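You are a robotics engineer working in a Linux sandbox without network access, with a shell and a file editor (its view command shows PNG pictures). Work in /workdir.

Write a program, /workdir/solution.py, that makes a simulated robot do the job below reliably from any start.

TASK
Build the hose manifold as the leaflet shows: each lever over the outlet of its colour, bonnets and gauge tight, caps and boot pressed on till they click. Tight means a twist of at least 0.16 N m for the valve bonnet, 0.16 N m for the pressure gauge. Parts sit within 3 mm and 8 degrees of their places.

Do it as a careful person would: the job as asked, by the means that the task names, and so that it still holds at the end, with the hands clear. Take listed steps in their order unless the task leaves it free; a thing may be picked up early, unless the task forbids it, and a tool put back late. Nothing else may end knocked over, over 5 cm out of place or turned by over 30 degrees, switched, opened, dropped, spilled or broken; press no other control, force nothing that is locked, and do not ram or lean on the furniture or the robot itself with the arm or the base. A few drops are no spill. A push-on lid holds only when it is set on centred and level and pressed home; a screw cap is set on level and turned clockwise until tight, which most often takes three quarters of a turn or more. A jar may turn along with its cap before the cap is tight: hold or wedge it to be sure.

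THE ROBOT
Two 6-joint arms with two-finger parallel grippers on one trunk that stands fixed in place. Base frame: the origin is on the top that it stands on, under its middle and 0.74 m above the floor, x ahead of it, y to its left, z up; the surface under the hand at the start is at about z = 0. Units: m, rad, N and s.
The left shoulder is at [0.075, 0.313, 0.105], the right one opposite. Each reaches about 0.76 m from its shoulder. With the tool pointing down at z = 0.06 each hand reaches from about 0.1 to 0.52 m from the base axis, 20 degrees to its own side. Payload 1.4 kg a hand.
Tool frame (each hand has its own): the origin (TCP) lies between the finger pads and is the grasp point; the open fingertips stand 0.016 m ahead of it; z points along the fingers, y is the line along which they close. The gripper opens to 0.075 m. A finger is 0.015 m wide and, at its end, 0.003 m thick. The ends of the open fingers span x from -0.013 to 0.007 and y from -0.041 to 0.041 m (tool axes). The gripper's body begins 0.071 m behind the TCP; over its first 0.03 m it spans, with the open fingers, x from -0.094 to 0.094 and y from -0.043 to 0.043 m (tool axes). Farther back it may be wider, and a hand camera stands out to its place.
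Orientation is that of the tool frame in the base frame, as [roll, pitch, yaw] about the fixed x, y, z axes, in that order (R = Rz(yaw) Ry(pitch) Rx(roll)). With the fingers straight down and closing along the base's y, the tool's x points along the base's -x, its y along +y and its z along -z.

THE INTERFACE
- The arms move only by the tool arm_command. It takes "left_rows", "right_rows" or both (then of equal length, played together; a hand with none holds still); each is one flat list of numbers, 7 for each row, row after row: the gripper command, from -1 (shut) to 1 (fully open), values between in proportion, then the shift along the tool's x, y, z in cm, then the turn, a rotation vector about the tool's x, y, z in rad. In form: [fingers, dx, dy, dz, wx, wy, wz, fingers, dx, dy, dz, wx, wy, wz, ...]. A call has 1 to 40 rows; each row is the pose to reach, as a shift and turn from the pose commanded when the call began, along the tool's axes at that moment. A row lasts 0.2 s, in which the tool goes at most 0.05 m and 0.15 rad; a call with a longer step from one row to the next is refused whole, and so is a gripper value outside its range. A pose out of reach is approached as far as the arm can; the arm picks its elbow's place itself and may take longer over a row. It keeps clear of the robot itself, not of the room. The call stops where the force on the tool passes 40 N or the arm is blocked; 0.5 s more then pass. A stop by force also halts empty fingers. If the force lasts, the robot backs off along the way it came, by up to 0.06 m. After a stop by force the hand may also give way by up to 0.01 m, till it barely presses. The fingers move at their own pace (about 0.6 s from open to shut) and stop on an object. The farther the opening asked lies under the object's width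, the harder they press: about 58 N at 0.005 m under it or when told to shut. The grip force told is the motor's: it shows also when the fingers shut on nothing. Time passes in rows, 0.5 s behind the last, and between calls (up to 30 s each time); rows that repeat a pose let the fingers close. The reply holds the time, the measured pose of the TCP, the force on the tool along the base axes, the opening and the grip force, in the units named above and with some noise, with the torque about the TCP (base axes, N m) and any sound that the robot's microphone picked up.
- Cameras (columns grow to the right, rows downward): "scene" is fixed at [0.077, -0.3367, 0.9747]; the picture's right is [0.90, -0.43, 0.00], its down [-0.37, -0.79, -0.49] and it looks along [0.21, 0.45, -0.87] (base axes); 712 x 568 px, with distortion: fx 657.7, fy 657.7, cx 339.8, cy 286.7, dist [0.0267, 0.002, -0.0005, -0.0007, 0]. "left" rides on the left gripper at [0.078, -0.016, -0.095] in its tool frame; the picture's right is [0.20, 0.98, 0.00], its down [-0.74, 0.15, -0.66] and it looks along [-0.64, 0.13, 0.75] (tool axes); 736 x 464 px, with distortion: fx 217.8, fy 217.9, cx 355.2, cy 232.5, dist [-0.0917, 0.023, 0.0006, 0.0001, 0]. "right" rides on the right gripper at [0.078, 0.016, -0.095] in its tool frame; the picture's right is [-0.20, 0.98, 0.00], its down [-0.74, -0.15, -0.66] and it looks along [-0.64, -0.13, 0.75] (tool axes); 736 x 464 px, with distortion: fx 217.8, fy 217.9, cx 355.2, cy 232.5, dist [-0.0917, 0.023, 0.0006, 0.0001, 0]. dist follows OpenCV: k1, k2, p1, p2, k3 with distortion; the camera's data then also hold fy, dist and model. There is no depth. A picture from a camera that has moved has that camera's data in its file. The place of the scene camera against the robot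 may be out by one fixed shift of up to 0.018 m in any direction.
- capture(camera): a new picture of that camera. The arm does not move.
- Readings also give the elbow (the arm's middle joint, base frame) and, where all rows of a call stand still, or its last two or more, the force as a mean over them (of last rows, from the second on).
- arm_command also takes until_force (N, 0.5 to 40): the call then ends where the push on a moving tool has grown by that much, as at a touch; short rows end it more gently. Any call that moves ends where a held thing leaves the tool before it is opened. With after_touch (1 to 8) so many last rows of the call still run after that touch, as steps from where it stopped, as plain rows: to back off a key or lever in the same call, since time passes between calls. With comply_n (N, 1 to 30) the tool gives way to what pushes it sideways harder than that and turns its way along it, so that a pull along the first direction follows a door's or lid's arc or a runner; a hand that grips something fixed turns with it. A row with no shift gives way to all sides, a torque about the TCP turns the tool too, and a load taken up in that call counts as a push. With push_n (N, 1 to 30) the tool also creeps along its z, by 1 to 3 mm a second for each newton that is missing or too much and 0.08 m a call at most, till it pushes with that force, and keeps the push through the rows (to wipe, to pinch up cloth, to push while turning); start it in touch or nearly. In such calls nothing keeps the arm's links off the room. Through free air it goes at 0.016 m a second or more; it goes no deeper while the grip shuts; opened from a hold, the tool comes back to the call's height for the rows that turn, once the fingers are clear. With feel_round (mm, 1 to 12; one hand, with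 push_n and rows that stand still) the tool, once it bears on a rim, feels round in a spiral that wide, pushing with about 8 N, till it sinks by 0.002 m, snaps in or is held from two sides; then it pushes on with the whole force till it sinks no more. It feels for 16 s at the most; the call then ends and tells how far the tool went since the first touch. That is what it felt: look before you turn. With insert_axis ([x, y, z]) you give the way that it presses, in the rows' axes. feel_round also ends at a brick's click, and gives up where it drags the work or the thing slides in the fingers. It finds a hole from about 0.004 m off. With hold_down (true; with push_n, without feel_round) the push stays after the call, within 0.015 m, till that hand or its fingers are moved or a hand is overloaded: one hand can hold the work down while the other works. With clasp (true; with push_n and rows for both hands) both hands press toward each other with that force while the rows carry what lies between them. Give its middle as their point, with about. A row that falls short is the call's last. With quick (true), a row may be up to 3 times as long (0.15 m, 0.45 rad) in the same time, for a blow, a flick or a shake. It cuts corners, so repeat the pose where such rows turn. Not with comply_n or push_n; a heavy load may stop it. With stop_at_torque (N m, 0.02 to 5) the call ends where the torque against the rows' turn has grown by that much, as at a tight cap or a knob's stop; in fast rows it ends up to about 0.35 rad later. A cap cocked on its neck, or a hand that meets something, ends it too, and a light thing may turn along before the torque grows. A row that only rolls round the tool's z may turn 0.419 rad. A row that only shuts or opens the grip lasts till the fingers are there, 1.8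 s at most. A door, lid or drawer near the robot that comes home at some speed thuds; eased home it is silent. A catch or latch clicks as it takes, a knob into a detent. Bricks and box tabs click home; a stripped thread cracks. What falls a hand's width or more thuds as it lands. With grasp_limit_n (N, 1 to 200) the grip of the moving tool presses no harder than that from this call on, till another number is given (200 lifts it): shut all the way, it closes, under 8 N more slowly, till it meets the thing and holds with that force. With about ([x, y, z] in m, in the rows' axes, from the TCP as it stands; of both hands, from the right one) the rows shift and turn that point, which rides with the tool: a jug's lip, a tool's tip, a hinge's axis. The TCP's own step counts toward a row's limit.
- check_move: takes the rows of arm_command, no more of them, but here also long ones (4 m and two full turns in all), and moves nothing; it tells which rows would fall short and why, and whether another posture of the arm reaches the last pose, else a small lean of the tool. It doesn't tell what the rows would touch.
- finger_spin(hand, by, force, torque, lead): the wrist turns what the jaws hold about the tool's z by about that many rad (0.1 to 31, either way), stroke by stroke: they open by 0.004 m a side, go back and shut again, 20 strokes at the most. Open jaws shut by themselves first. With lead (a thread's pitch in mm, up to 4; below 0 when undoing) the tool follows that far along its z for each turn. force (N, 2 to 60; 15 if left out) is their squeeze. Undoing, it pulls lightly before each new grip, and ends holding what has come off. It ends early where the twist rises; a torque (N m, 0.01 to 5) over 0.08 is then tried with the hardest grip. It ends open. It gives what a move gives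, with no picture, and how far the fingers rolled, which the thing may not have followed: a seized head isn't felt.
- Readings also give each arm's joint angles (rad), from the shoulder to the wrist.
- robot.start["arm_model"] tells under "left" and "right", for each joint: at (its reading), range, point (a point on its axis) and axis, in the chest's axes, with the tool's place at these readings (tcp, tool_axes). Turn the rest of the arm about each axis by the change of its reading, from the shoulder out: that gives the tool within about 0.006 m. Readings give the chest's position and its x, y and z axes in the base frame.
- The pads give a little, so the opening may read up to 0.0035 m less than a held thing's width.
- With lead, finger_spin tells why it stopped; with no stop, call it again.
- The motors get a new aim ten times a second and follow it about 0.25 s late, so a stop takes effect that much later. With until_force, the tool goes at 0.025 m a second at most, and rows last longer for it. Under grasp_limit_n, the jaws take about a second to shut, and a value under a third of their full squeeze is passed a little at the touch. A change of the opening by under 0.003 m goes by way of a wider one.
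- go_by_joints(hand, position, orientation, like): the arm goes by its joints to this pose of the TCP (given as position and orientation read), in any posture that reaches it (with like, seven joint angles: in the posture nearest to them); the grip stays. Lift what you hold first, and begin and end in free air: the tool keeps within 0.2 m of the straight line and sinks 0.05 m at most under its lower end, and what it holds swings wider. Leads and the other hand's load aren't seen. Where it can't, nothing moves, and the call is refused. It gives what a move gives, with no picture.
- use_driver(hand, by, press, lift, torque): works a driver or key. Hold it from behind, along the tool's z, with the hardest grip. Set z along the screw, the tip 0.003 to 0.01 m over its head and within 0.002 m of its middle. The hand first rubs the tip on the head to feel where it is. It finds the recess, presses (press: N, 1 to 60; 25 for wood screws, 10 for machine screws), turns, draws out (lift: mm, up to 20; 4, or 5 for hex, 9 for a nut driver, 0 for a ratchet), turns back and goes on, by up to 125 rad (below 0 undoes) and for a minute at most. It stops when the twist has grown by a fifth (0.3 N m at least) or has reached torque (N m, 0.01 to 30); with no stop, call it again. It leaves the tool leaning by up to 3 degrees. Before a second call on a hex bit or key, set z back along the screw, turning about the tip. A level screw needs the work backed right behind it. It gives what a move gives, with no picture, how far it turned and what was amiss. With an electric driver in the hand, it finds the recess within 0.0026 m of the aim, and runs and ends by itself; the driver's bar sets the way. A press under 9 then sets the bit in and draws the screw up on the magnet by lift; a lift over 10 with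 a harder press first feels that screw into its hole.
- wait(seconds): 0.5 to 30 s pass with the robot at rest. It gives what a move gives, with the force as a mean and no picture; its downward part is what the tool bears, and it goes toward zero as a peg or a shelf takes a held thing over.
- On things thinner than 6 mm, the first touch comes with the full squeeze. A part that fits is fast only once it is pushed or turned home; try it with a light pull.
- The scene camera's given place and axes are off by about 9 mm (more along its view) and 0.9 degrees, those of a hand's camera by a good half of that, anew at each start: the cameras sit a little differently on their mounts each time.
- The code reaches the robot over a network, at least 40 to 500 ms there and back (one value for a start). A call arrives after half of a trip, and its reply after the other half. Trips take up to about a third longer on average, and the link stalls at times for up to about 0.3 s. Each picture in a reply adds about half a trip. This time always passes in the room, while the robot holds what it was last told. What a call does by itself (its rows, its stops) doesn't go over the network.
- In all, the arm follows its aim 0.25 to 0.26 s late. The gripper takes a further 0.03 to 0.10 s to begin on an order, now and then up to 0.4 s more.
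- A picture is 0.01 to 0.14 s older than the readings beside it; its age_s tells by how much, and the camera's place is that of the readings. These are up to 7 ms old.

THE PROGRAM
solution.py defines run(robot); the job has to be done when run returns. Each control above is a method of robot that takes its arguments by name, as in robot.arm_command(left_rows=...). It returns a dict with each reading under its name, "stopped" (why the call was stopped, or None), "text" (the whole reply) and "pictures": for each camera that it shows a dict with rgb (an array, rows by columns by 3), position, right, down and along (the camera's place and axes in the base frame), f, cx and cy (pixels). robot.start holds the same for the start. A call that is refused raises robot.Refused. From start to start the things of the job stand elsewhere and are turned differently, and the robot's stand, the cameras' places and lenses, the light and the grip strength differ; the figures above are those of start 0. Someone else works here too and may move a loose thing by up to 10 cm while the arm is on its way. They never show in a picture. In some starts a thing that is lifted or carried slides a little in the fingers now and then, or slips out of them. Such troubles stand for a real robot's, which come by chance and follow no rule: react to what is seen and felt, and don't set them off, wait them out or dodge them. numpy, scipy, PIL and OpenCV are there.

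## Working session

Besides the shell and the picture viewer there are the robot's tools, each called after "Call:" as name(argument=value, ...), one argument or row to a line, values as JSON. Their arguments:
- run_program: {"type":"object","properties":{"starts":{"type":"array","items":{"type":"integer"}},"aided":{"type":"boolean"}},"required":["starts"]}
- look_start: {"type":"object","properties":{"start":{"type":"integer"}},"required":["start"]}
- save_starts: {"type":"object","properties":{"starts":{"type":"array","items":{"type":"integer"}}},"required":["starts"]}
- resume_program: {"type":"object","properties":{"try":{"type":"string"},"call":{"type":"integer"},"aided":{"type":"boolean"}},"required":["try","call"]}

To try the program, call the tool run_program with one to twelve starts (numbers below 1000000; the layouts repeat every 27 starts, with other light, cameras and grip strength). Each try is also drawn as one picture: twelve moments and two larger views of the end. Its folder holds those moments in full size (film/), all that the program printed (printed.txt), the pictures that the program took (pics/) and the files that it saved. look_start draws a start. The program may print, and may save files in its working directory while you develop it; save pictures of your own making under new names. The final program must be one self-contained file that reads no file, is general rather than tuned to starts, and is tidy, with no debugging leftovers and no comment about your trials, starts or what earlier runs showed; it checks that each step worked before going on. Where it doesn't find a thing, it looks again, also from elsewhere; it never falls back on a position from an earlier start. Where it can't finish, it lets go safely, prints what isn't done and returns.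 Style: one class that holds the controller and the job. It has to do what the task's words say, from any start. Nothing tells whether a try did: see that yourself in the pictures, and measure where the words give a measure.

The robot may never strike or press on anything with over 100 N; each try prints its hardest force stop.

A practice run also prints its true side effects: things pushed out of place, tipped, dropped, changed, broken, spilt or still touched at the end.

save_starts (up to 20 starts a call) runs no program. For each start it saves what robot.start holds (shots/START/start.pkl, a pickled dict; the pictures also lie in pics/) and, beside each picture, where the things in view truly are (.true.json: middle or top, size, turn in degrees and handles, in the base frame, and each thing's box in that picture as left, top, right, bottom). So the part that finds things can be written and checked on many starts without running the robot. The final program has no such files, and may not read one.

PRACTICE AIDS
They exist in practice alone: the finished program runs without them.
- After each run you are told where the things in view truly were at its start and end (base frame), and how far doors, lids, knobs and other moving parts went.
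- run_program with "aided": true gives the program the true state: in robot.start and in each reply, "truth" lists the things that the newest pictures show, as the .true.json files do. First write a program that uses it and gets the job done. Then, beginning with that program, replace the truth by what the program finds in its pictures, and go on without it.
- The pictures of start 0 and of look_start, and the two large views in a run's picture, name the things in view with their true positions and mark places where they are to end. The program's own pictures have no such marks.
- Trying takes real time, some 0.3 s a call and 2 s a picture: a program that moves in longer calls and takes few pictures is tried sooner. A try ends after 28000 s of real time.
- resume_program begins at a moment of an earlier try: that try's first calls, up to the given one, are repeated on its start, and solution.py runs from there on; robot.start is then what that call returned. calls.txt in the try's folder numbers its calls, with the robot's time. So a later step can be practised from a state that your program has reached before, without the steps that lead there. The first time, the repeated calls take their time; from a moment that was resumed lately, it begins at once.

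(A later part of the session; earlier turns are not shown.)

```bash
cd /workdir && cat src/d_see.py
```

```text
    # ---------------------------------------------------------------- seeing

    def camera_at(self, arm, q, errors):
        bend = errors[:6] + errors[12:] * self.weight_torque(arm, q)
        return self.forward(arm, q + bend)[0] @ arm.mount @ nudge(errors[6:12])

    def look(self, arm):
        picture = self.robot.capture(camera=arm.name)["pictures"][arm.name]
        arm.q = self.blend(arm, camera_pose(picture) @ inv(arm.mount), arm.q, 0.004)
        image = cv2.GaussianBlur(np.asarray(picture["rgb"], np.float32), (0, 0), 0.6)
        view = Record(arm=arm, q=arm.q, pose=self.camera_at(arm, arm.q, arm.errors), image=image,
                      focal=np.array([picture["f"], picture["fy"]]), centre=np.array([picture["cx"], picture["cy"]]),
                      distortion=picture["dist"], varied=None)
        shown = np.zeros(image.shape[:2], np.uint8)
        shown[3:350, 3:-3] = 1
        for side in (1, -1):
            finger = [(x, side * (arm.width / 2 + y), z) for x, y, z in FINGER * MM]
            pixels = to_pixels(view, carry(inv(arm.mount @ nudge(arm.errors[6:12])), finger))
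            hull = cv2.convexHull(np.round(pixels).astype(np.int32))
            cv2.fillConvexPoly(shown, hull, 0)
            cv2.polylines(shown, [hull], True, 0, 4 if arm.errors.any() else 16)
        view.open = shown > 0
        if arm.grey is None:
            arm.grey = self.table_colour(view)
        view.colours = colours_of(image, arm.grey)
        return view

    def table_colour(self, view):
        spots = np.stack(np.meshgrid(np.arange(0.15, 0.56, 0.01), np.arange(-0.2, 0.6, 0.01), [0]), -1).reshape(-1, 3)
        spots = spots[carry(inv(view.pose), spots)[:, 2] > 0.1]
        pixels = project(view, spots)
        colours = value_at(view.image, pixels[value_at(view.open, pixels)])
        colours = colours[(colours.max(1) < 245) & (colours.min(1) > 40)]
        return np.median(colours / colours.mean(1, keepdims=True), axis=0)

    def spot(self, view, slack, near=None):
        """The things that a picture shows; slack is how far the camera's height may be off."""
        found = [self.sight(view, thing.kind, thing.frame, slack, search=6) for thing in self.things
                 if near is not None and norm(thing.middle - near) < 0.01]
        for colour in {main_solid(kind).colour for kind in SHAPES}:
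            mask = ((view.colours == colour) & view.open).astype(np.uint8)
            for contour in cv2.findContours(mask, cv2.RETR_EXTERNAL, cv2.CHAIN_APPROX_NONE)[0]:
                hull = cv2.convexHull(contour)
                if cv2.contourArea(hull) >= 25:
                    found += [self.sight(view, kind, frame, slack) for kind in SHAPES if main_solid(kind).colour == colour
                              for frame in self.guesses(view, kind, hull, near)]
        kept = []
        for sighting in sorted(filter(None, found), key=lambda s: -s.score):
            if all(norm(sighting.pixel - other.pixel) * sighting.distance / view.focal[0] > 0.014 for other in kept):
                kept.append(sighting)
        return kept

    def guesses(self, view, kind, hull, near):
        """The ways in which a thing could rest so as to show as this patch of colour."""
        moments, eye, main = cv2.moments(hull), view.pose[:3, 3], main_solid(kind)
        pixel = np.array([moments["m10"], moments["m01"]]) / moments["m00"]
        for rest, headings in RESTS.get(kind, STANDING):
            middle = carry(rest, middle_of(kind))
            place = on_level(view, pixel, middle[2])[0]
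            if norm(place - eye) > 0.58 or (near is not None and norm((place - near)[:2]) > 0.15):
                continue
            if "lever" in kind:
                patch = cv2.moments((on_level(view, hull[:, 0], middle[2])[:, :2] / MM).astype(np.float32))
                place = np.array([patch["m10"] / patch["m00"] * MM, patch["m01"] / patch["m00"] * MM, middle[2]])
                headings = np.arctan2(2 * patch["mu11"], patch["mu20"] - patch["mu02"]) / 2 + np.array([0, np.pi])
            ranked = []
            for heading in headings:
                frame = upright(place, heading) @ pose(-middle) @ rest
                if main.colour == WHITE and frame[:3, 2] @ unit(eye - place) < 0.2:
                    continue
                shape = placed([Record(**{**vars(main), "edges": "T" if main.colour == WHITE else "TB"})], frame)
                model = cv2.convexHull(project(view, edges_of(shape, eye, 0.005)[0]).astype(np.float32))
                common, area = cv2.intersectConvexConvex(model, hull.astype(np.float32))[0], cv2.contourArea(model)
                ranked.append((common / (area + moments["m00"] - common), frame))
            yield from (frame for overlap, frame in sorted(ranked, key=lambda r: -r[0])[:2] if overlap > 0.5)

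    def sight(self, view, kind, frame, slack, search=3):
        """Fits one thing near frame; None if it isn't there."""
        solids = SHAPES[kind][:2] if kind == "plug" else SHAPES[kind]
        turns = 0.2 if frame[2, 2] < 0.95 or not solids[0].round else 0
        frame, edges = fit(view, solids, frame, [0.01, 0.01, slack, 3 * slack, 3 * slack, turns], search,
                           pivot=middle_of(kind))
        colour, shown = colour_match(view, solids, frame) if edges > 0.35 else (0, 0)
        if colour < 0.35 or shown < 0.7:
            return None
        middle = carry(frame, middle_of(kind))
        return Record(kind=kind, view=view, frame=frame, pixel=project(view, middle), jacobian=None,
                      score=edges * min(colour + 0.2, 1), distance=norm(middle - view.pose[:3, 3]))

    def resting_frame(self, sighting, table=0.0):
        """Where a sighted thing rests, given that it rests on the table at that height."""
        kind, frame = sighting.kind, sighting.frame
        rest = min((rest for rest, _ in RESTS.get(kind, STANDING)), key=lambda r: abs(r[2, 2] - frame[2, 2]))
        middle = carry(rest, middle_of(kind))
        heading = bearing((frame @ inv(rest))[:3, 0])
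        return upright(on_level(sighting.view, sighting.pixel, middle[2] + table)[0], heading) @ pose(-middle) @ rest

    def gather(self, sightings, gate):
        """Groups sightings into things."""
        things = []
        for sighting in sorted(sightings, key=lambda s: s.distance / s.score):
            frame = self.resting_frame(sighting)
            middle = carry(frame, middle_of(sighting.kind))
            same = [t for t in things if t.kind == sighting.kind and abs(t.middle[2] - middle[2]) < 1e-3
                    and all(s.view is not sighting.view for s in t.sightings)]
            thing = min(same, key=lambda t: norm(t.middle - middle), default=None)
            if thing and norm(thing.middle - middle) < gate * (sighting.distance / 0.3) ** 1.5:
                thing.sightings.append(sighting)
            else:
                things.append(Record(kind=sighting.kind, frame=frame, middle=middle, sightings=[sighting]))
        return things

    def fingertip_pixels(self, views):
        """Where the tips of the open fingers show; they are what stays dark in all pictures."""
        light = np.percentile([view.image.mean(2) for view in views], 70, axis=0).astype(np.float32)
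        arm, tips = views[0].arm, []
        for x, y in np.round(to_pixels(views[0], carry(inv(arm.mount), OPEN_TIPS))).astype(int):
            patch = cv2.resize(light[y - 28:y + 36, x - 28:x + 28], None, fx=4, fy=4, interpolation=cv2.INTER_CUBIC)
            dark = patch < (np.percentile(patch, 5) + np.median(patch[:100])) / 2
            labels = cv2.connectedComponents(dark.astype(np.uint8))[1]
            rows, columns = np.nonzero(labels == np.bincount(labels[-1], labels[-1] > 0).argmax())
            tips.append([(columns[rows < rows.min() + 10].mean() - 1.5) / 4 + x - 28, rows.min() / 4 - 0.5 + y - 28])
        return np.array(tips)

    def calibrate(self, marks, tolerance, rounds=3):
        """Finds the errors of the joints and camera mounts that make all sightings of each mark agree."""
        marks = [mark for mark in marks if len(mark.sightings) > 1]
        size = 36 + 2 * len(marks)
        for _ in range(rounds):
            normal, pull = np.eye(size) * 10, np.zeros(size)

            def add(columns, jacobian, miss, weight):
                normal[np.ix_(columns, columns)] += weight * jacobian.T @ jacobian
                pull[columns] += weight * jacobian.T @ miss

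            for index, mark in enumerate(marks):
                for s in mark.sightings:
                    if s.jacobian is None:
                        points = [carry(inv(s.view.pose), mark.middle + 1e-5 * e) for e in np.eye(3)[[0, 1]]]
                        pixels = to_pixels(s.view, np.array([carry(v, mark.middle) for v in self.varied(s.view)] + points))
                        s.jacobian = (pixels - project(s.view, mark.middle)).T / 1e-5
                    columns = np.r_[np.arange(18) + 18 * (s.view.arm is self.right), 36 + 2 * index + np.arange(2)]
                    miss, noise = s.pixel - project(s.view, mark.middle), np.hypot(0.6, 0.12 / s.distance)
                    add(columns, s.jacobian, miss, (s.score / noise) ** 2 / (1 + (norm(miss) / noise / tolerance) ** 2))
            for index, arm in enumerate(self.arms):
                view, columns = next(v for v in self.shots if v.arm is arm), np.arange(18) + 18 * index
                tips = [to_pixels(view, carry(inv(arm.mount @ nudge(arm.errors[6:12] + 1e-5 * e)), OPEN_TIPS)).ravel()
                        for e in np.eye(7)[:, 1:]]
                add(columns[6:12], (np.array(tips[1:]) - tips[0]).T / 1e-5, arm.tip_pixels.ravel() - tips[0], 3.0)
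                add(columns, np.diag(1 / ERROR_SIZES), -arm.errors / ERROR_SIZES, 1.0)
            step = np.linalg.solve(normal, pull)
            for index, arm in enumerate(self.arms):
                arm.errors = arm.errors + step[18 * index:18 * index + 18]
            for mark, shift in zip(marks, step[36:].reshape(-1, 2)):
                mark.middle, mark.frame = mark.middle + [*shift, 0], moved(mark.frame, [*shift, 0])
            for view in self.shots:
                view.pose = self.camera_at(view.arm, view.q, view.arm.errors)

    def varied(self, view):
        """The base frame as the camera sees it, with each error of the arm changed a little."""
        if view.varied is None or view.varied[0] is not view.pose:
            view.varied = view.pose, [inv(self.camera_at(view.arm, view.q, view.arm.errors + 1e-5 * e)) for e in np.eye(18)]
        return view.varied[1]

    def map_table(self, views):
        """Calibrates the arms from these pictures and lists the things in them, the surest first."""
        self.shots += views
        sightings = [s for view in views for s in self.spot(view, 0.012) if s.score > 0.45]
        for gate, tolerance, distance in ((0.03, 12, 0.36), (0.02, 5, 0.45), (0.01, 2.5, 0.6)):
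            self.calibrate(self.gather([s for s in sightings if s.distance < distance], gate), tolerance)
        sightings = [s for view in views for s in self.spot(view, 0.002) if s.score > 0.4]
        things = self.gather(sightings, 0.006)
        self.calibrate(things, 1.5)
        for thing in things:
            thing.support = sum(s.score ** 2 for s in thing.sightings)
        return sorted(things, key=lambda t: -t.support)

    def update_map(self, view, near=None):
        """Enters what a new picture shows lying about; returns those things."""
        shown, eye, fixtures = [], view.pose[:3, 3], self.fixtures()
        for sighting in self.spot(view, 0.004, near):
            frame = self.resting_frame(sighting)
            middle = carry(frame, middle_of(sighting.kind))
            hidden = cast(fixtures, eye, (middle - eye)[None])[0][0] < 1
            if sighting.score < 0.4 or hidden or not self.lies_free(sighting.kind, middle):
                continue
            same = [t for t in self.things if t.kind == sighting.kind and norm(t.middle - middle) < 0.02
                    and abs(t.frame[2, 2] - frame[2, 2]) < 0.1 and all(t is not other for other in shown)]
            thing = max(same, key=lambda t: t.support, default=None)
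            if thing is None:
                thing = self.enter_thing(sighting.kind, frame, 0)
            if all(sighting.distance / sighting.score < s.distance / s.score for s in thing.sightings):
                thing.frame = moved(frame, thing.middle - middle)
            thing.sightings.append(sighting)
            thing.support += sighting.score ** 2
            shown.append(thing)
        self.shots.append(view)
        for tolerance in (5, 1.5):
            self.calibrate(self.marks, tolerance, rounds=1)
        return shown

    def enter_thing(self, kind, frame, support):
        thing = Record(kind=kind, frame=frame, middle=carry(frame, middle_of(kind)), sightings=[], support=support)
        self.things.append(thing)
        self.marks.append(thing)
        return thing
```

```bash
cd /workdir && head -c 29000 src/e_job.py
```

```text
    # ---------------------------------------------------------------- the survey

    def tour(self, arm):
        """Pictures of the arm's side of the table."""
        views = []
        for heading, reach, height, tilt, roll in LOOKOUTS[arm.name]:
            goal = hand_pose(arm.base + polar(rad(heading), reach) + UP * height, rad(heading), rad(tilt))
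            goal = goal @ upright((0, 0, 0), -rad(roll))
            if views:
                self.follow(arm, self.joint_path(arm, self.swing(arm, self.tip(arm), goal)))
            else:
                self.fly(arm, goal, WIDEST)
            views.append(self.look(arm))
        return views

    def survey(self):
        """Calibrates the arms, and finds the manifold and the parts."""
        self.park(self.left)
        self.park(self.right)
        views = []
        for arm in (self.right, self.left):
            views += self.tour(arm)
            arm.tip_pixels = self.fingertip_pixels([view for view in views if view.arm is arm])
        self.marks = self.map_table(views)
        self.find_body(views)
        for thing in self.marks:
            if thing.support > 0.45 and self.lies_free(thing.kind, thing.middle) and all(
                    norm((thing.middle - other.middle)[:2]) > 0.022 for other in self.things):
                self.things.append(thing)
        self.say("errors", *[a.errors[k:k + 6] for a in self.arms for k in (0, 6)]) #D
        self.say("body", self.body[:3, 3], np.degrees(bearing(self.body[:3, 0])), [v.name for v in self.valves]) #D
        self.say("things", " | ".join(k + " " + " ".join("%.1f%s" % (t.support, "L" * int(t.frame[2, 2] < .9)) for t in self.things if t.kind == k) for k in SHAPES)) #D

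    def find_body(self, views):
        """Finds the manifold from its seats and port, and reads the colours of its outlets."""
        places = np.array([(0, PITCH, 0), (0, 0, 0), (0, -PITCH, 0), PORT])
        kinds = ("seat", "seat", "seat", "port")

        def matches(body):
            return [(place, t) for place, kind in zip(places, kinds) for t in self.marks
                    if t.kind == kind and norm((carry(body, place) - t.middle)[:2]) < 0.007]

        marks = [t for t in self.marks if t.kind in kinds]
        bodies = [upright(one.middle * [1, 1, 0], bearing(other.middle - one.middle) - bearing(places[j] - places[i]))
                  @ pose(-places[i]) for one, other in permutations(marks, 2) for i, j in permutations(range(4), 2)
                  if (one.kind, other.kind) == (kinds[i], kinds[j])]
        found = max(map(matches, bodies), key=lambda pairs: sum(t.support ** 0.5 for _, t in pairs), default=[])
        if len(found) < 3:
            raise Trouble("the manifold is not in sight")
        model, seen = np.array([p for p, _ in found]), np.array([t.middle * [1, 1, 0] for _, t in found])
        one, other = model - model.mean(0), seen - seen.mean(0)
        self.body = upright(seen.mean(0), np.arctan2(np.cross(one, other)[:, 2].sum(), (one * other).sum())) @ pose(-model.mean(0))
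        band = np.array([(x, 22 * np.sin(a), 30 + 22 * np.cos(a)) for x in (-49, -45, -41) for a in (-0.6, 0, 0.6)]) * MM
        names, votes = ("green", "yellow", "blue"), np.zeros((3, 3))
        for view, (index, place) in product(views, enumerate(places[:3])):
            points = carry(self.body, place + band)
            if unit(carry(inv(view.pose), points))[:, 2].min() > 0.55:
                pixels = project(view, points)
                colours = value_at(view.colours, pixels)[value_at(view.open, pixels)]
                votes[index] += [(colours == colour).sum() for colour in (GREEN, BRASS, BLUE)]
        self.say("votes", votes.tolist()) #D
        order = max(permutations(range(3)), key=lambda order: votes[range(3), order].sum())
        *self.valves, self.port = (Record(name=name, frame=self.body @ pose(place), solids=SHAPES[kind], done=[])
                                   for name, place, kind in zip([*(names[i] for i in order), "port"], places, kinds))

    def fixtures(self):
        return placed(BODY, self.body) + [s for station in (*self.valves, self.port) for s in placed(station.solids, station.frame)]

    def lies_free(self, kind, middle):
        """Whether this can be a loose thing, rather than a piece of the manifold or a drawing on the leaflet behind it."""
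        ahead, aside = middle[:2] - self.body[:2, 3]
        return kind not in ("seat", "port") and (ahead < 0.12 or abs(aside) > 0.15) and clearance(
            placed(BODY, self.body), middle[None])[0] > 0

    def obstacles(self, near, but=None, reach=0.17):
        """The solids round a place."""
        solids = [s for thing in without(self.things, but) for s in placed(SHAPES[thing.kind], thing.frame)]
        return [s for s in solids + self.fixtures() + ROBOT if norm((s.frame[:3, 3] - near)[:2]) < reach + np.max(s.half)]

    # ---------------------------------------------------------------- planning

    def room_for(self, arm, hand, opening, obstacles, rise=0.012):
        """How much room the hand has in a pose, which counts as little when the arm is nearly stretched.

        It is below zero if the hand can't get there, or can't rise from there."""
        finger = FINGER_POINTS + [0, opening / 2, 0]
        local = np.vstack([finger, finger * [1, -1, 1], PALM_POINTS])
        points = carry(hand, local)
        room = min(clearance(obstacles, points).min(), points[local[:, 2] < -0.05, 2].min() + 0.004)
        q = self.joints_for(arm, hand) if room > 0 else None
        if q is None or self.joints_for(arm, moved(hand, UP * rise), q) is None:
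            return -1
        return min(room, 0.035 * (q[2] - ELBOW_STRAIGHT) ** 2)

    def opening_for(self, kind):
        return min(PARTS[kind].width + 0.022, WIDEST)

    def holding(self, in_hand, foot, heading):
        """The hand's pose that holds a thing upright with its foot there."""
        return upright(foot, heading) @ inv(in_hand)

    def mounting_heading(self, kind, in_hand, station):
        """Which way a part, held like this, should point as it is mounted; None if it can't be mounted so."""
        part, foot = PARTS[kind], station.frame[:3, 3]
        heading, offsets = bearing(self.left.base - foot), (0, 12, -12, 24, -24, 36, -36)
        if "lever" in kind:
            outlet = bearing(-self.body[:3, 0])
            heading, offsets = outlet, np.sign(wrap(heading - outlet)) * np.arange(0, 66, 8)
            offsets = offsets[abs(wrap(heading + rad(offsets) - bearing(self.left.base - foot))) < rad(62)]
        obstacles = [s for s in self.obstacles(foot) if norm((s.frame[:3, 3] - foot)[:2]) > 0.03]
        low = max(part.home, 0.075 - part.grip)
        for offset in offsets:
            hand = self.holding(in_hand, foot + UP * low, heading + rad(offset))
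            if self.room_for(self.left, hand, self.opening_for(kind), obstacles, top_of(station.solids) + 0.01 - low) > 0.008:
                return heading + rad(offset)
        return None

    def grasps(self, thing):
        """The ways of gripping a thing, the most upright first."""
        kind, lean, found = thing.kind, thing.frame[:3, 2], []
        for arm in self.arms:
            outward = bearing(thing.middle - arm.base)
            if norm((thing.middle - arm.base)[:2]) > 0.72 or arm.side * outward < rad(-80):
                continue
            if "lever" in kind:
                heading = bearing(thing.frame[:3, 0])
                ways = [(heading + np.pi, 0, 0)] + [(heading + flip + rad(skew), rad(skew), 0.055)
                                                   for flip in (0, np.pi) for skew in range(-48, 49, 12)]
            elif lean[2] < 0.95:
                ways = [(bearing(lean) + flip, 0, 0) for flip in (0, np.pi)]
            else:
                ways = [(outward + rad(offset), 0, 0) for offset in range(-105, 106, 15)]
            for (yaw, skew, along), tilt in product(ways, range(-44 if lean[2] < 0.95 else 8, 47, 3)):
                cost = abs(tilt - 10) + 0.12 * abs(np.degrees(wrap(yaw - outward))) + 0.4 * abs(np.degrees(skew))
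                found.append(Record(thing=thing, arm=arm, yaw=yaw, tilt=rad(tilt), skew=skew, along=along, cost=cost,
                                    opening=min(self.opening_for(kind) + 0.03 * abs(skew), WIDEST)))
        return sorted(found, key=lambda grasp: grasp.cost)

    def grasp_poses(self, grasp, frame):
        """The hand's pose for a grasp of a thing at frame, and that thing's pose in the shut hand."""
        kind, height = grasp.thing.kind, PARTS[grasp.thing.kind].grip
        point = carry(frame, (grasp.along, 0, height)) + UP * (height == 0) * 0.009 * abs(np.sin(grasp.tilt))
        hand = hand_pose(point, grasp.yaw, grasp.tilt)
        if "lever" in kind:
            heading = grasp.yaw + np.round((bearing(frame[:3, 0]) - grasp.yaw) / np.pi) * np.pi
            return hand, inv(hand) @ upright(carry(frame, (grasp.along, 0, 0)), heading) @ pose((-grasp.along, 0, 0))
        across = unit(np.cross(-hand[:3, 1], frame[:3, 2]))
        return hand, inv(hand) @ pose(frame[:3, 3], np.c_[across, np.cross(frame[:3, 2], across), frame[:3, 2]])

    def plan(self, thing, station):
        """The best grasp from which a thing can be mounted, or else one from which it can be put down in a better place."""
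        obstacles, grasps = self.obstacles(thing.middle, but=thing), self.grasps(thing)
        for direct in (True, False):
            best, headings = None, {}
            for grasp in grasps:
                if best and grasp.cost > best.cost:
                    break
                hand, in_hand = self.grasp_poses(grasp, thing.frame)
                tilt = round(np.degrees(np.arctan2(-in_hand[0, 2], -in_hand[2, 2])))
                if abs(tilt) > 58 or direct and not (grasp.arm is self.left and not grasp.along and 0 <= tilt <= 30):
                    continue
                if direct and tilt not in headings:
                    headings[tilt] = self.mounting_heading(thing.kind, in_hand, station)
                if direct and headings[tilt] is None:
                    continue
                room = self.room_for(grasp.arm, hand, grasp.opening, obstacles)
                cost = grasp.cost + 2000 * max(0.012 - room, 0) + 100 * (not direct)
                if room > 0.001 and (best is None or cost < best.cost):
                    best = Record(**{**vars(grasp), "cost": cost, "room": room, "heading": headings.get(tilt)})
            if best:
                return best
        return None

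    def free_place(self, arm):
        """Where and which way to put the held thing down, so that the left hand can take it well."""
        kind, in_hand = arm.held.kind, arm.held.frame
        spots = np.array([(x, y, 0.005) for x in np.arange(0.14, 0.46, 0.02) for y in np.arange(-0.14, 0.64, 0.02)])
        free = clearance(self.obstacles(spots.mean(0), reach=1), spots)
        reach, own = (norm(spots - a.base, axis=1) for a in (self.left, arm))
        costs = 600 * np.maximum(0.075 - free, 0) + 60 * abs(reach - 0.32) + 150 * np.maximum(own - 0.38, 0)
        places = [(costs[i] + 0.1 * abs(offset), spots[i] * [1, 1, 0], bearing(self.left.base - spots[i]) + rad(offset))
                  for i in np.argsort(costs)[:40] for offset in range(-180, 180, 15)]
        for _, spot, heading in sorted(places, key=lambda place: place[0]):
            obstacles = self.obstacles(spot)
            outline_points = edges_of(placed(SHAPES[kind], upright(spot, heading)), spot + UP, 0.01)[0]
            if clearance(obstacles, outline_points).min() > 0.012 and self.room_for(
                    arm, self.holding(in_hand, spot, heading), self.opening_for(kind), obstacles) > 0.004:
                return spot, heading
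        raise Trouble(f"there is no room to put the {kind} down")

    # ---------------------------------------------------------------- taking and putting down

    def fetch(self, kind, station):
        """Gets a part into the left hand, held so that it can be mounted; returns which way it should point then."""
        searched = False
        for _ in range(8):
            wanted = 1 if station is self.port or "lever" in kind else sum(kind not in v.done for v in self.valves)
            things = sorted((t for t in self.things if t.kind == kind), key=lambda t: -t.support)[:wanted]
            grasp = min(filter(None, (self.plan(thing, station) for thing in things)), key=lambda g: g.cost, default=None)
            if grasp is None:
                if searched:
                    raise Trouble(f"no {kind} is within reach")
                self.search(kind)
                searched = True
            elif self.pick(grasp):
                if grasp.heading is not None:
                    return grasp.heading
                self.put_down(grasp.arm)
        raise Trouble(f"the {kind} could not be picked up")

    def search(self, kind):
        """Looks over the whole table again for the things of a kind."""
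        self.say("search", kind) #D
        self.things = [t for t in self.things if t.kind != kind]
        for arm in self.arms:
            for view in self.tour(arm):
                self.update_map(view)

    def pick(self, grasp):
        """Picks a thing up; False if it isn't where it was."""
        arm, thing, part = grasp.arm, grasp.thing, PARTS[grasp.thing.kind]
        self.say("pick", thing.kind, arm.name, thing.middle, "yaw %.0f tilt %.0f skew %.0f" % tuple(np.degrees([wrap(grasp.yaw - bearing(thing.middle - arm.base)), grasp.tilt, grasp.skew])), "room %.0f" % (1000 * grasp.room), "direct" if grasp.heading is not None else "relay") #D
        axis = 0 if "lever" in thing.kind else 2
        for _ in range(2):
            planned = thing.frame
            self.fly(arm, moved(self.grasp_poses(grasp, planned)[0], UP * 0.085), grasp.opening)
            if not self.sees(self.look(arm), thing):
                self.say("   not seen") #D
                self.things = without(self.things, thing)
                return False
            thing.frame = frame = self.resting_frame(thing.sightings[-1])
            thing.middle = carry(frame, middle_of(thing.kind))
            self.say("   look1", (frame - planned)[:3, 3], "%.2f" % thing.sightings[-1].score) #D
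            if norm((frame - planned)[:3, 3]) > 0.012 or frame[:3, axis] @ planned[:3, axis] < np.cos(rad(12)):
                return False
            if "lever" in thing.kind:
                grasp.yaw += wrap(bearing(frame[:3, 0]) - bearing(planned[:3, 0]))
            self.glide(arm, moved(self.grasp_poses(grasp, frame)[0], UP * 0.016), rest=2)
            if self.sees(self.look(arm), thing):
                break
            self.say("   look2 failed") #D
        sighting = thing.sightings[-1]
        self.say("   look2", (self.resting_frame(sighting) - frame)[:3, 3], "%.2f" % sighting.score, "depth z %.1f" % (1000 * sighting.frame[2, 3])) #D
        hand, in_hand = self.grasp_poses(grasp, self.resting_frame(sighting))
        if part.grip:
            self.steer(arm, hand[:3, 3], 0.001, height_tolerance=0.0012)
        for _ in range(0 if part.grip else 2):
            self.steer(arm, hand[:3, 3] - self.dip_drift(arm, 0.007), 0.001, height_tolerance=0.002)
            self.touch_down(arm)
            table = carry(self.tip(arm), FINGER[:2] * MM)[:, 2].min()
            hand, in_hand = self.grasp_poses(grasp, self.resting_frame(sighting, table))
            self.say("   TOUCH %s %.1f" % (arm.name, 1000 * table), "r %.2f" % norm((hand[:3, 3] - arm.base)[:2]), (hand - self.tip(arm))[:3, 3]) #D
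            if norm((hand - self.tip(arm))[:2, 3]) < 0.003:
                break
        in_hand = inv(self.tip(arm)) @ hand @ in_hand
        in_hand[1, 3] -= carry(in_hand, (grasp.along, 0, part.grip))[1]
        self.grip(arm, thing.kind, in_hand)
        self.things = [other for other in self.things if norm(other.middle - thing.middle) > 0.02]
        self.glide(arm, moved(self.tip(arm), UP * 0.03), rest=2)
        self.see_held(self.look(arm), depth=0.0015 if part.grip else 0.0004)
        return True

    def sees(self, view, thing):
        return any(shown is thing for shown in self.update_map(view, thing.middle))

    def grip(self, arm, kind, in_hand):
        self.rest(arm, 0)
        self.say("   width", arm.width, in_hand[:3, 3]) #D
        if not -0.005 < arm.width - PARTS[kind].width < 0.003:
            self.rest(arm, self.opening_for(kind))
            raise Trouble(f"the fingers did not get hold of the {kind}")
        arm.held = Record(kind=kind, frame=in_hand, width=arm.width)

    def let_go(self, arm, opening):
        arm.held = None
        self.rest(arm, opening)

    def put_down(self, arm):
        kind, (spot, heading) = arm.held.kind, self.free_place(arm)
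        self.say("put down", kind, spot, np.degrees(wrap(heading - bearing(self.left.base - spot)))) #D
        self.fly(arm, self.holding(arm.held.frame, spot + UP * 0.03, heading))
        self.see_held(self.look(arm))
        self.glide(arm, self.holding(arm.held.frame, spot + UP * 0.008, heading), 0.008)
        self.touch_down(arm)
        frame = self.tip(arm) @ arm.held.frame
        self.enter_thing(kind, upright(frame[:3, 3] * [1, 1, 0], bearing(frame[:3, 0])), 10)
        self.let_go(arm, self.opening_for(kind))
        self.glide(arm, moved(self.tip(arm), UP * 0.05))

    # ---------------------------------------------------------------- mounting

    def see_held(self, view, depth=0.0, blockers=()):
        """Fits the held thing anew. Its distance from the camera shows badly, so that changes only by about depth."""
        held, tip = view.arm.held, self.tip(view.arm)
        frame, solids = tip @ held.frame, ANY_PLUG if held.kind == "plug" else SHAPES[held.kind]
        ray = unit(frame[:3, 3] - view.pose[:3, 3])
        across = unit(np.cross(ray, UP))
        frame, score = fit(view, solids, frame, [0.001, 0.001, depth, 0.02, 0.02, 0.03 * ("lever" in held.kind)], 4,
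                           blockers, axes=np.c_[across, np.cross(ray, across), ray])
        self.say("    held %.2f" % score, (inv(tip) @ frame)[:3, 3], "axis", frame[:2, 2]) #D
        self.show(view, solids, frame, blockers) #D
        if score > 0.4:
            held.frame = inv(tip) @ frame

    def see_station(self, view, station, blockers, search=5):
        frame, score = fit(view, station.solids, station.frame, [0.002, 0.002, 0, 0, 0, 0], search, blockers)
        self.show(view, station.solids, frame, blockers) #D
        self.say("    station %.2f" % score, (frame - station.frame)[:3, 3]) #D
        if score > 0.35:
            station.frame = frame

    def aim_at(self, station, search=5):
        """Looks at the held thing and at its place."""
        arm, view = self.left, self.look(self.left)
        self.see_held(view, blockers=placed(station.solids, station.frame))
        self.see_station(view, station, placed(SHAPES[arm.held.kind], self.tip(arm) @ arm.held.frame), search)

    def held_foot(self):
        return carry(self.tip(self.left), self.left.held.frame[:3, 3])

    def lower_to(self, station, height, heading):
        self.glide(self.left, self.holding(self.left.held.frame, station.frame[:3, 3] + UP * height, heading), 0.005)

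    def pass_edge(self, station, edge):
        """Works the held part's foot down past an edge, peck by peck."""
        arm, part = self.left, PARTS[self.left.held.kind]
        ahead = polar(bearing(-self.tip(arm)[:3, 0]))
        through = edge - min(0.005, 0.6 * (edge - part.home - 0.002 * part.turns))
        for attempt, (along, across) in enumerate(SEARCH):
            if self.held_foot()[2] < edge + 0.001:
                lift = edge + 0.005 - self.held_foot()[2]
                rise = -self.dip(arm, -lift)
                self.say("    lift", lift, rise) #D
                if part.turns and edge == part.edges[-1] and rise < 0.45 * lift and self.held_foot()[2] < edge:
                    return
            if attempt in (0, 1, 5):
                self.aim_at(station)
            goal = station.frame[:3, 3] + UP * edge + (along * ahead + across * np.cross(UP, ahead)) * MM
            self.steer(arm, goal - self.dip_drift(arm, 0.004), 0.0004, arm.held.frame[:3, 3])
            self.dip(arm, self.held_foot()[2] - edge + 0.01, rows=4)
            self.say("   peck %s %.0f" % (arm.held.kind, edge * 1000), attempt, (along, across), self.held_foot() - station.frame[:3, 3] - UP * edge, "lag", (arm.aim - arm.q)[1:2]) #D
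            if self.held_foot()[2] < through and not (part.turns and edge == part.edges[-1]):
                return
        raise Trouble(f"the {arm.held.kind} would not go on")

    def set_on(self, station, heading):
        """Brings the held part down onto its station."""
        arm, kind = self.left, self.left.held.kind
        part, top = PARTS[kind], top_of(station.solids)
        self.fly(arm, self.holding(arm.held.frame, station.frame[:3, 3] + UP * (top + 0.014), heading))
        self.aim_at(station, search=8)
        self.steer(arm, station.frame[:3, 3] + UP * (top + 0.007), 0.001, arm.held.frame[:3, 3], 0.002)
        for edge in part.edges:
            if self.held_foot()[2] > edge + 0.014:
                self.lower_to(station, edge + 0.005, heading)
            if self.held_foot()[2] > edge - 0.006:
                self.pass_edge(station, edge)
        low = max(part.home, 0.08 - part.grip) + 0.002 * part.turns
        for _ in range(3):
            if self.held_foot()[2] > low + 0.004:
                self.lower_to(station, low, heading)
                self.say("    lowered", self.held_foot() - station.frame[:3, 3]) #D

    def screw(self, station, kind):
        """Turns the part on a station clockwise, stroke by stroke, till it is tight."""
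        arm, part, opening = self.left, PARTS[kind], self.opening_for(kind) - 0.006
        in_hand, foot = arm.held.frame, self.held_foot()
        obstacles = [s for s in self.obstacles(foot) if norm((s.frame[:3, 3] - foot)[:2]) > 0.03]
        sink = (foot[2] - part.home) / (2 * np.pi * part.turns)
        inward, turned = bearing(arm.base - foot), 0.0
        self.let_go(arm, opening)

        def hand(angle):
            return self.holding(in_hand, station.frame[:3, 3] + UP * max(foot[2] - sink * turned, part.home), inward + angle)

        def angle_now():
            return wrap(bearing(self.tip(arm)[:3, 0]) - inward)

        def strokes(first, last, step):
            return self.joint_path(arm, map(hand, np.linspace(first, last, int(abs(last - first) / step) + 2)[1:]))

        def fits(angle):
            return self.room_for(arm, hand(angle), opening, obstacles, 0.004) > 0.006

        angles = rad(np.arange(20, 56, 5))
        most, least = (side * next((a - rad(5) for a in angles if not fits(side * a)), angles[-1]) for side in (1, -1))
        self.say("screw", kind, np.degrees(most), np.degrees(least)) #D
        while turned < 2 * np.pi * (part.turns + 1.5):
            self.follow(arm, strokes(angle_now(), most, 0.12), opening, rest=2)
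            self.steer(arm, hand(most)[:3, 3], 0.002, height_tolerance=0.002, tries=2)
            self.rest(arm, 0)
            if abs(arm.width - part.width) > 0.004:
                raise Trouble(f"the fingers lost the {kind}")
            start = angle_now()
            if not self.follow(arm, strokes(start, least, 0.07), rest=0, stop_at_torque=0.25) or self.twist() > 0.3:
                stop = angle_now()
                for extra in rad(np.arange(2, 13, 2)):
                    self.follow(arm, self.joint_path(arm, [hand(stop - extra)]))
                    self.say("    more %.2f" % self.twist(), "%.1f" % np.degrees(stop - angle_now())) #D
                    if self.twist() > 0.55:
                        self.say("   tight after %.2f turns" % ((turned + start - angle_now()) / 2 / np.pi)) #D
                        return self.rest(arm)
            turned += max(start - angle_now(), 0.2)
            self.say("   stroke %.2f" % (turned / 2 / np.pi), "%.2f" % self.twist(), self.tip(arm)[:3, 3] - hand(least)[:3, 3]) #D
            self.rest(arm, opening)
        raise Trouble(f"the {kind} does not tighten")

    def twist(self):
        return self.reply["left_torque"][2]

    def click_home(self, kind):
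        point = carry(self.left.held.frame, (0, 0, PARTS[kind].grip))
        if not any(self.press(self.left, force, point) for force in (8, 13, 18, 23, 28)):
            raise Trouble(f"the {kind} did not click")

    def square_plug(self, valve, heading):
        """Turns a plug till its flats lie along heading, as the width of a grip on them tells."""
        arm, place = self.left, valve.frame[:3, 3] + UP * 0.101
        tilt = next((t for t in rad(np.arange(8, 40, 3)) if all(self.joints_for(
            arm, hand_pose(place + UP * 0.01, heading + np.pi + a, t)) is not None for a in (-0.25, 0.25))), rad(40))
        way = -np.sign(wrap(heading - bearing(arm.base - place))) or 1

        def hand(angle, above=0.0):
            return hand_pose(valve.frame[:3, 3] + UP * (0.101 + above), heading + np.pi + angle, tilt)

        self.fly(arm, hand(0, 0.035), 0.03)
        self.see_station(self.look(arm), valve, (), 8)
        self.glide(arm, hand(0), 0.01)
        for _ in range(10):
            self.steer(arm, hand(0)[:3, 3], 0.001, tries=4)
            self.rest(arm, 0)
            self.say("   flats", arm.width) #D
            self.truth("plug") #D
            if arm.width < 0.0074:
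                self.rest(arm, 0.03)
                return
            self.glide(arm, hand(way * rad(26)))
            self.rest(arm, 0.03)
            self.glide(arm, hand(0), rest=2)
        raise Trouble("a plug would not turn")

    def seen_height(self, station, kind):
        """How high the foot of a part stands on a station, with the hand above it."""
        view, solids, home = self.look(self.left), ANY_PLUG if kind == "plug" else SHAPES[kind], PARTS[kind].home
        heading = bearing(-self.body[:3, 0])
        frame = upright(station.frame[:3, 3] + UP * home, heading)
        self.see_station(view, station, placed(solids, frame))
        frame, score = fit(view, solids, upright(station.frame[:3, 3] + UP * home, heading), [0.0004, 0.0004, 0.004, 0, 0, 0.1 * ("lever" in kind)], 6, placed(station.solids, station.frame))
        self.show(view, solids, frame, placed(station.solids, station.frame)) #D
        self.say("  CHECK", kind, "%.2f" % score, frame[:3, 3] - station.frame[:3, 3], "colour %.2f %.2f" % colour_match(view, solids, frame, placed(station.solids, station.frame)), "heading %.1f" % np.degrees(wrap(bearing(frame[:3, 0]) - heading))) #D
        self.truth(kind.split()[-1]) #D
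        return frame

    def install(self, kind, station):
        arm, part = self.left, PARTS[kind]
        if "lever" in kind:
            self.square_plug(station, bearing(-self.body[:3, 0]))
        heading = self.fetch(kind, station)
        self.set_on(station, heading)
        if part.turns:
            self.screw(station, kind)
        if part.clicks:
            self.click_home(kind)
        self.let_go(arm, self.opening_for(kind))
        self.glide(arm, moved(self.tip(arm), UP * 0.045), 0.01)
        self.seen_height(station, kind)
        solids = ANY_PLUG if kind == "plug" else SHAPES[kind]
        station.solids = station.solids + placed(solids, upright(UP * part.home, np.pi))
        station.done.append(kind)

    def steps(self):
        valves = sorted(self.valves, key=lambda valve: -norm(valve.frame[:3, 3] - self.left.base))
        return [*product(("plug", "ring", "bonnet"), valves), ("gauge", self.port), ("boot", self.port),
                *product(["collar"], valves), *((valve.name + " lever", valve) for valve in valves), *product(["cap"], valves)]
```

```bash
cd /workdir && tail -c +29001 src/e_job.py
```

```text
(no output)
```

View /workdir/start0/pics/000_scene.png

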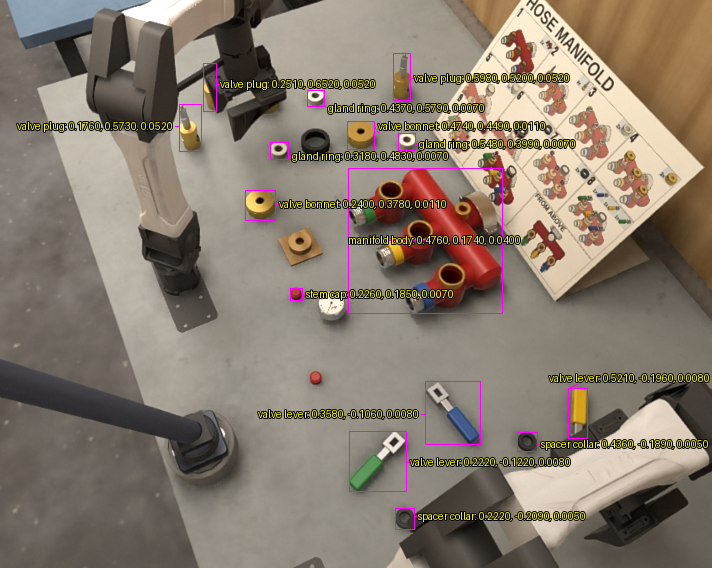

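```bash
cd /workdir && ls runs | tail -15 && cat runs/030_start0/out.txt | head -120 && cat sh.py off.py lay.py lag.py t1.py && ls v shots
```

```text
016_start0
017_start0
018_start0
019_start0
020_start0
021_start0
022_start0
023_start0
024_start0
025_start0
026_start0
027_start0
028_start0
029_start0
030_start0
237 ===== green lever
239     station 0.72 [0.0 0.9 -0.0]
244       steer 4 [-0.4 0.3 0.0]
245    flats 0.0067
245     TRUTH plug [0.441, 0.267, 0.068] -87 0 [0.016, 0.12]
246 pick green lever left [190.3 -134.7 7.1] yaw 93 tilt 11 skew 0 room 30 direct
248    look1 [0.7 0.1 -0.0] 0.70
250    look2 failed
252    not seen
252 pick green lever left [225.3 -24.5 7.5] yaw 40 tilt 11 skew 0 room 26 direct
254    look1 [1.7 -0.6 -0.0] 0.72
256    look2 [0.7 0.4 0.0] 0.51 depth z -2.2
258       steer 2 [-0.2 0.2 1.4]
259       touch 0.007956 0.002991 [283.8 -49.1 4.3]
260    TOUCH left 3.1 r 0.41 [-2.5 0.7 -0.1]
261    width 0.0221 [2.9 0.0 1.2]
263     held 0.49 [4.4 -0.1 2.1] axis [19.2 -19.5]
265     held 0.63 [5.6 0.1 2.9] axis [27.0 -11.1]
265     station 0.67 [-0.0 -1.5 -0.0]
268       steer 3 [0.4 0.6 0.6]
269     held 0.67 [5.8 0.2 3.1] axis [52.5 16.9]
269     station 0.78 [-0.6 1.9 -0.0]
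273       steer 4 [-0.2 -0.1 1.0]
274    peck green lever 120 0 (0, 0) [0.6 0.6 -11.1] lag [13.2]
275     lift 0.007082 0.005332
276     held 0.67 [5.8 0.3 3.1] axis [82.0 -5.8]
276     station 0.73 [0.4 -1.2 -0.0]
279       steer 3 [-0.1 0.1 1.4]
280    peck green lever 111 0 (0, 0) [0.1 -0.1 -10.5] lag [15.7]
281     lowered [0.4 -0.3 91.2]
284     station 0.68 [-0.6 -1.2 -0.0]
284   CHECK green lever 0.66 [-0.1 0.2 92.3] colour 0.88 0.95 heading -0.1
284     TRUTH lever [0.403, 0.265, 0.099] -87 4 [0.088, 0.11]
284 == checkpoint lever
284 ===== cap
284 pick cap left [187.2 29.1 4.8] yaw 0 tilt 11 skew 0 room 41 direct
286    look1 [0.5 -2.8 0.0] 0.96
288    look2 [-0.1 -0.6 0.0] 0.92 depth z -0.4
291       steer 3 [-0.5 -0.9 0.9]
292       touch 0.005753 0.00292 [188.3 25.4 4.9]
293       touch 0.005753 0.0001575 [188.2 25.4 4.8]
294    TOUCH left 3.7 r 0.30 [-2.4 3.9 0.2]
295       steer 1 [-0.9 0.1 0.0]
296       touch 0.005703 0.006308 [186.2 28.8 6.1]
297       touch 0.005703 0.001278 [186.3 29.5 4.8]
298    TOUCH left 3.8 r 0.30 [-0.6 -0.2 0.4]
299    width 0.0179 [0.3 0.0 1.3]
301     held 0.75 [0.0 0.2 1.1] axis [5.0 -0.8]
303     held 0.58 [0.1 0.2 1.2] axis [13.1 -6.5]
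303     station 0.58 [-0.0 1.3 -0.0]
305       steer 2 [0.4 -0.2 -1.0]
306     held 0.68 [0.1 0.3 1.2] axis [18.6 -2.8]
306     station 0.63 [-0.2 1.3 -0.0]
311       steer 5 [0.1 -0.1 1.1]
312    >> heard: snap
312    peck cap 120 0 (0, 0) [1.3 -0.8 -10.2] lag [18.9]
313    press 8 [436.2 255.2 110.1] [-0.6, -0.8, 9.6]
315    press 13 [436.3 255.6 109.3] [-1.8, -0.4, 12.4]
317    press 18 [436.6 256.0 109.0] [-0.8, -0.2, 18.5]
319    press 23 [436.6 256.6 108.1] [-2.1, -0.5, 22.4]
321    press 28 [435.6 256.2 104.9] [-3.8, 1.0, 24.1]
"""sh.py RUN 'expr over capture numbers (default all with overlays)' [half] [cols] [full]"""
from rec import *
L=load(sys.argv[1]); S=pickle.load(open(rundir(sys.argv[1])+'/show.pkl','rb')); C=[i for i,x in enumerate(L) if x[0]=='capture']
base=L[0][1].get('base',0); A=sorted({i+base for i,_ in S}); CC=[c+base for c in C]
K=eval(sys.argv[2]) if len(sys.argv)>2 else A; h=int(sys.argv[3]) if len(sys.argv)>3 else 70; cols=int(sys.argv[4]) if len(sys.argv)>4 else 5; ims=[]
K=[min(C,key=lambda c:abs(c+base-k)) for k in K]
for i in K:
    im=pixels(list(L[i][2]['pictures'].values())[0])['rgb']; P=[p for j,p in S if j==i and len(p)]
    if h==0: x=y=0; sc=1400/cols/736
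    else:
        c=(P[0].max(0)+P[0].min(0))/2 if P else (360,195); x=int(np.clip(c[0]-h,0,736-2*h)); y=int(np.clip(c[1]-h,0,464-2*h)); im=im[y:y+2*h,x:x+2*h]; sc=700/cols/h
    im=cv2.resize(im,None,fx=sc,fy=sc,interpolation=cv2.INTER_CUBIC)
    for k,px in enumerate(P):
        for p in px: cv2.circle(im,tuple(int(k) for k in np.round(((p-[x,y]+.5)*sc-.5)*16)),6,[(255,0,255),(0,255,255),(0,255,0)][k%3],-1,cv2.LINE_AA,4)
    ims.append(im)
mont(ims,cols=cols,labels=[k+base for k in K])
from main import *
from rec import *
class Fake:
    def __init__(s,L): s.L=L; s.start=L[0][2]; s.i=0
    def capture(s,camera): r=s.L[s.i][2]; pixels(r['pictures'][camera]); return r
def builder(run):
    L=load(run); b=ManifoldBuilder(Fake(L)); b.L=L; b.say=b.show=lambda *a:0; return b
def view(b,i):
    name,kw,r=b.L[i]; a=b.left if kw['camera']=='left' else b.right
    m=next(x[2] for x in b.L[i::-1] if 'left_width' in x[2]); a.aim=np.array(m[a.name+'_joint angles'])[JOINTS]; b.note(a,m)
    b.robot.i=i; v=b.look(a); v.i=i; v.truth=r.get('truth'); return v
def caps(b): return [i for i,x in enumerate(b.L) if x[0]=='capture']
def draw(v,items,sc=1,roi=None,mask=False):
    im=v.image.copy()
    if mask: im[~v.open]=im[~v.open]*0.5+[0,60,60]
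    if roi is not None:
        x,y,w,h=[int(k) for k in roi]; x=int(np.clip(x,0,736-w));y=int(np.clip(y,0,464-h)); im=im[y:y+h,x:x+w]
    else: x=y=0
    im=cv2.resize(im,None,fx=sc,fy=sc,interpolation=cv2.INTER_CUBIC).clip(0,255).astype(np.uint8)
    for it in items:
        px=outline(v,it[0],it[1],it[3] if len(it)>3 else ())[1]
        for p in px: cv2.circle(im,tuple(int(k) for k in np.round(((p-[x,y]+.5)*sc-.5)*16)),8,(255,0,255) if len(it)<4 else (0,255,255),-1,cv2.LINE_AA,4)
        if len(it)>2 and it[2] and len(px): cv2.putText(im,it[2],tuple(int(k) for k in ((px.max(0)-[x,y])*sc)),0,0.4,(0,0,255),1)
    return im
PAL=np.array([(128,128,128),(255,0,0),(220,170,0),(0,200,0),(0,0,255),(0,0,0),(255,255,255)],np.uint8)
def resumed(run,state):
    L=load(run); b=ManifoldBuilder.__new__(ManifoldBuilder); b.__dict__.update(pickle.load(open(rundir(state[0])+f'/state_{state[1]}.pkl','rb')))
    b.robot=Fake(L); b.L=L; b.say=b.show=lambda *a:0; return b
import json,glob,numpy as np,cv2
def things(k):
    T={}
    for f in glob.glob(f'/workdir/shots/{k}/pics/*.true.json')+glob.glob(f'/workdir/runs/012_start{k}/pics/*.true.json'):
        for t in json.load(open(f))['things']: T[(t['name'],round(t['centre'][0],2),round(t['centre'][1],2))]=t
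    return list(T.values())
if __name__=='__main__':
    ims=[]
    for k in range(27):
        im=np.full((200,300,3),255,np.uint8); P=lambda x,y:(int(190-y*220),int(190-x*230))
        for b in (0.3,-0.3):
            cv2.circle(im,P(0.06,b),4,(0,0,0),-1); cv2.circle(im,P(0.06,b),int(.55*225),(200,200,200),1)
        for t in things(k):
            x,y,z=t['centre']; n=t['name']; c={'valve plug':(0,140,255),'gland ring':(200,200,0),'valve bonnet':(0,200,200),'spacer collar':(0,0,0),'stem cap':(0,0,255),'valve lever':(0,160,0)}.get(n,(255,0,255))
            if n in('valve lever','manifold body'):
                a=np.radians(t['yaw']); u=np.array([np.cos(a),np.sin(a)])*t['size'][0]/2; v=np.array([-np.sin(a),np.cos(a)])*t['size'][1]/2
                cv2.polylines(im,[np.array([P(*(np.array([x,y])+i*u+j*v)) for i,j in((1,1),(1,-1),(-1,-1),(-1,1))])],True,c)
                if n=='manifold body': cv2.line(im,P(x,y),P(*(np.array([x,y])-v)),c)
            else: cv2.circle(im,P(x,y),max(2,int(t['size'][0]*112)),c,-1)
        cv2.putText(im,str(k),(3,14),0,0.5,(0,0,0)); cv2.rectangle(im,(0,0),(299,199),(0,0,0)); ims.append(im)
    ims+=[ims[0]*0]*3
    cv2.imwrite('v/a.png',np.vstack([np.hstack(ims[i:i+5]) for i in range(0,30,5)]))
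    print({t['name'] for k in range(27) for t in things(k)})
    print([(k,[ (t['centre'][:2],t['yaw']) for t in things(k) if t['name']=='manifold body'][:1]) for k in range(27)])
from off import *
def moves(run):
    L=load(run); b=ManifoldBuilder(Fake(L)); out=[]; cmd={}; Q={a.name:a.q for a in b.arms}
    for name,kw,r in L[1:]:
        if name=='go_by_joints':
            a=getattr(b,kw['hand']); cmd[a.name]=pose(kw['position'],Rotation.from_euler('xyz',kw['orientation']).as_matrix()); Q[a.name]=np.array(r[a.name+'_joint angles'])[JOINTS]
        if name!='arm_command': continue
        for a in b.arms:
            rows=kw.get(a.name+'_rows')
            if rows is None or a.name not in cmd: continue
            R=np.reshape(rows,(-1,7)); q=np.array(r[a.name+'_joint angles'])[JOINTS]
            P=[cmd[a.name]@nudge(np.r_[x[1:4]/100,x[4:]]) for x in R]
            prev=b.inverse(a,cmd[a.name]@TIP,Q[a.name]); cmd[a.name]=P[-1]
            if r['stopped']: cmd[a.name]=read_pose(r,a.name)@inv(TIP); Q[a.name]=q; continue
            aim=b.inverse(a,P[-1]@TIP,q); q2=b.inverse(a,read_pose(r,a.name),q)
            if aim is not None and q2 is not None and prev is not None: out.append((a.side,aim-q2,q2-Q[a.name],b.weight_torque(a,q2),len(R))); q=q2
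            Q[a.name]=q
    return out
if __name__=='__main__':
  for k in (0,1,2,3,4,5,6,7,10,11,15,19):
    M=moves(f'12.{k}'); s=''
    for j in range(6):
        D=[(m[1][j],np.sign(m[2][j]),m[3][j]) for m in M if m[0]==1 and abs(m[2][j])>0.03]; D=np.array(D)
        if len(D)<4: continue
        X=np.c_[D[:,1],D[:,1]*0+1] if j not in(1,2) else np.c_[D[:,1],D[:,1]*(abs(D[:,2])-abs(D[:,2]).mean()),D[:,2]]
        c=np.linalg.lstsq(X,D[:,0],rcond=None)[0]; s+=' |%s %.1f'%((c*1000).round(1),1000*(D[:,0]-X@c).std())
    print(k,len(M),s)
  print(np.mean([abs(m[3]) for m in M],0),np.max([abs(m[3]) for m in M],0))
from off import *
NM={'gland ring':'ring','valve bonnet':'bonnet','spacer collar':'collar','stem cap':'cap','valve plug':'plug'}
def survey(run):
    b=builder(run); C=caps(b); view(b,C[15]); view(b,C[2]); V=[view(b,i) for i in C[:22]]
    for a in b.arms: a.tip_pixels=b.fingertip_pixels([v for v in V if v.arm is a])
    return b,V,b.map_table(V)
if __name__=='__main__':
  for run in sys.argv[1:]:
    t=time.time(); b,V,T=survey(run); print(run,'time %.0f'%(time.time()-t),[(np.degrees(a.errors[:6]).round(1).tolist(),(a.errors[6:9]*1000).round(1).tolist()) for a in b.arms])
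    tr={(NM[x['name']],*x['centre'][:2]) for v in V for x in v.truth or [] if x['name'] in NM}
    E=[min((t.middle[:2]-x[1:] for t in T if t.kind==x[0]),key=norm) for x in tr]
    print('  truth err',np.sort(norm(E,axis=1)*1000).round(1)[[0,len(E)//2,-2,-1]],'resid %.2f'%np.median([norm(project(s.view,t.middle)-s.pixel) for t in T if len(t.sightings)>1 for s in t.sightings]))
    print('  ',' | '.join(k[:3]+' '+' '.join('%.1f%s'%(t.support,'L'*int(t.frame[2,2]<.9)) for t in [t for t in T if t.kind==k][:(5 if k in('plug','ring','bonnet','collar','cap','seat') else 2)]) for k in SHAPES))
    for v in V: v.slopes=None
    pickle.dump(([a.errors for a in b.arms],[(t.kind,t.frame,t.support,[(s.view.i,s.frame,s.score,s.distance) for s in t.sightings]) for t in T]),open(f'/workdir/v/map{run}.pkl','wb'))
shots:
0
1
10
11
12
13
14
15
16
17
18
19
2
20
21
22
23
24
25
26
27
28
29
3
30
4
5
6
7
8
9

v:
a.png
b.png
body0.png
leaf0.png
m0.png
m12.png
m16.png
m20.png
m24.png
m4.png
m8.png
map12.0.pkl
map12.1.pkl
map12.2.pkl
map12.5.pkl
map12.6.pkl
map12.7.pkl
o1
o14.png
o2
o20.png
o26.png
o8.png
```

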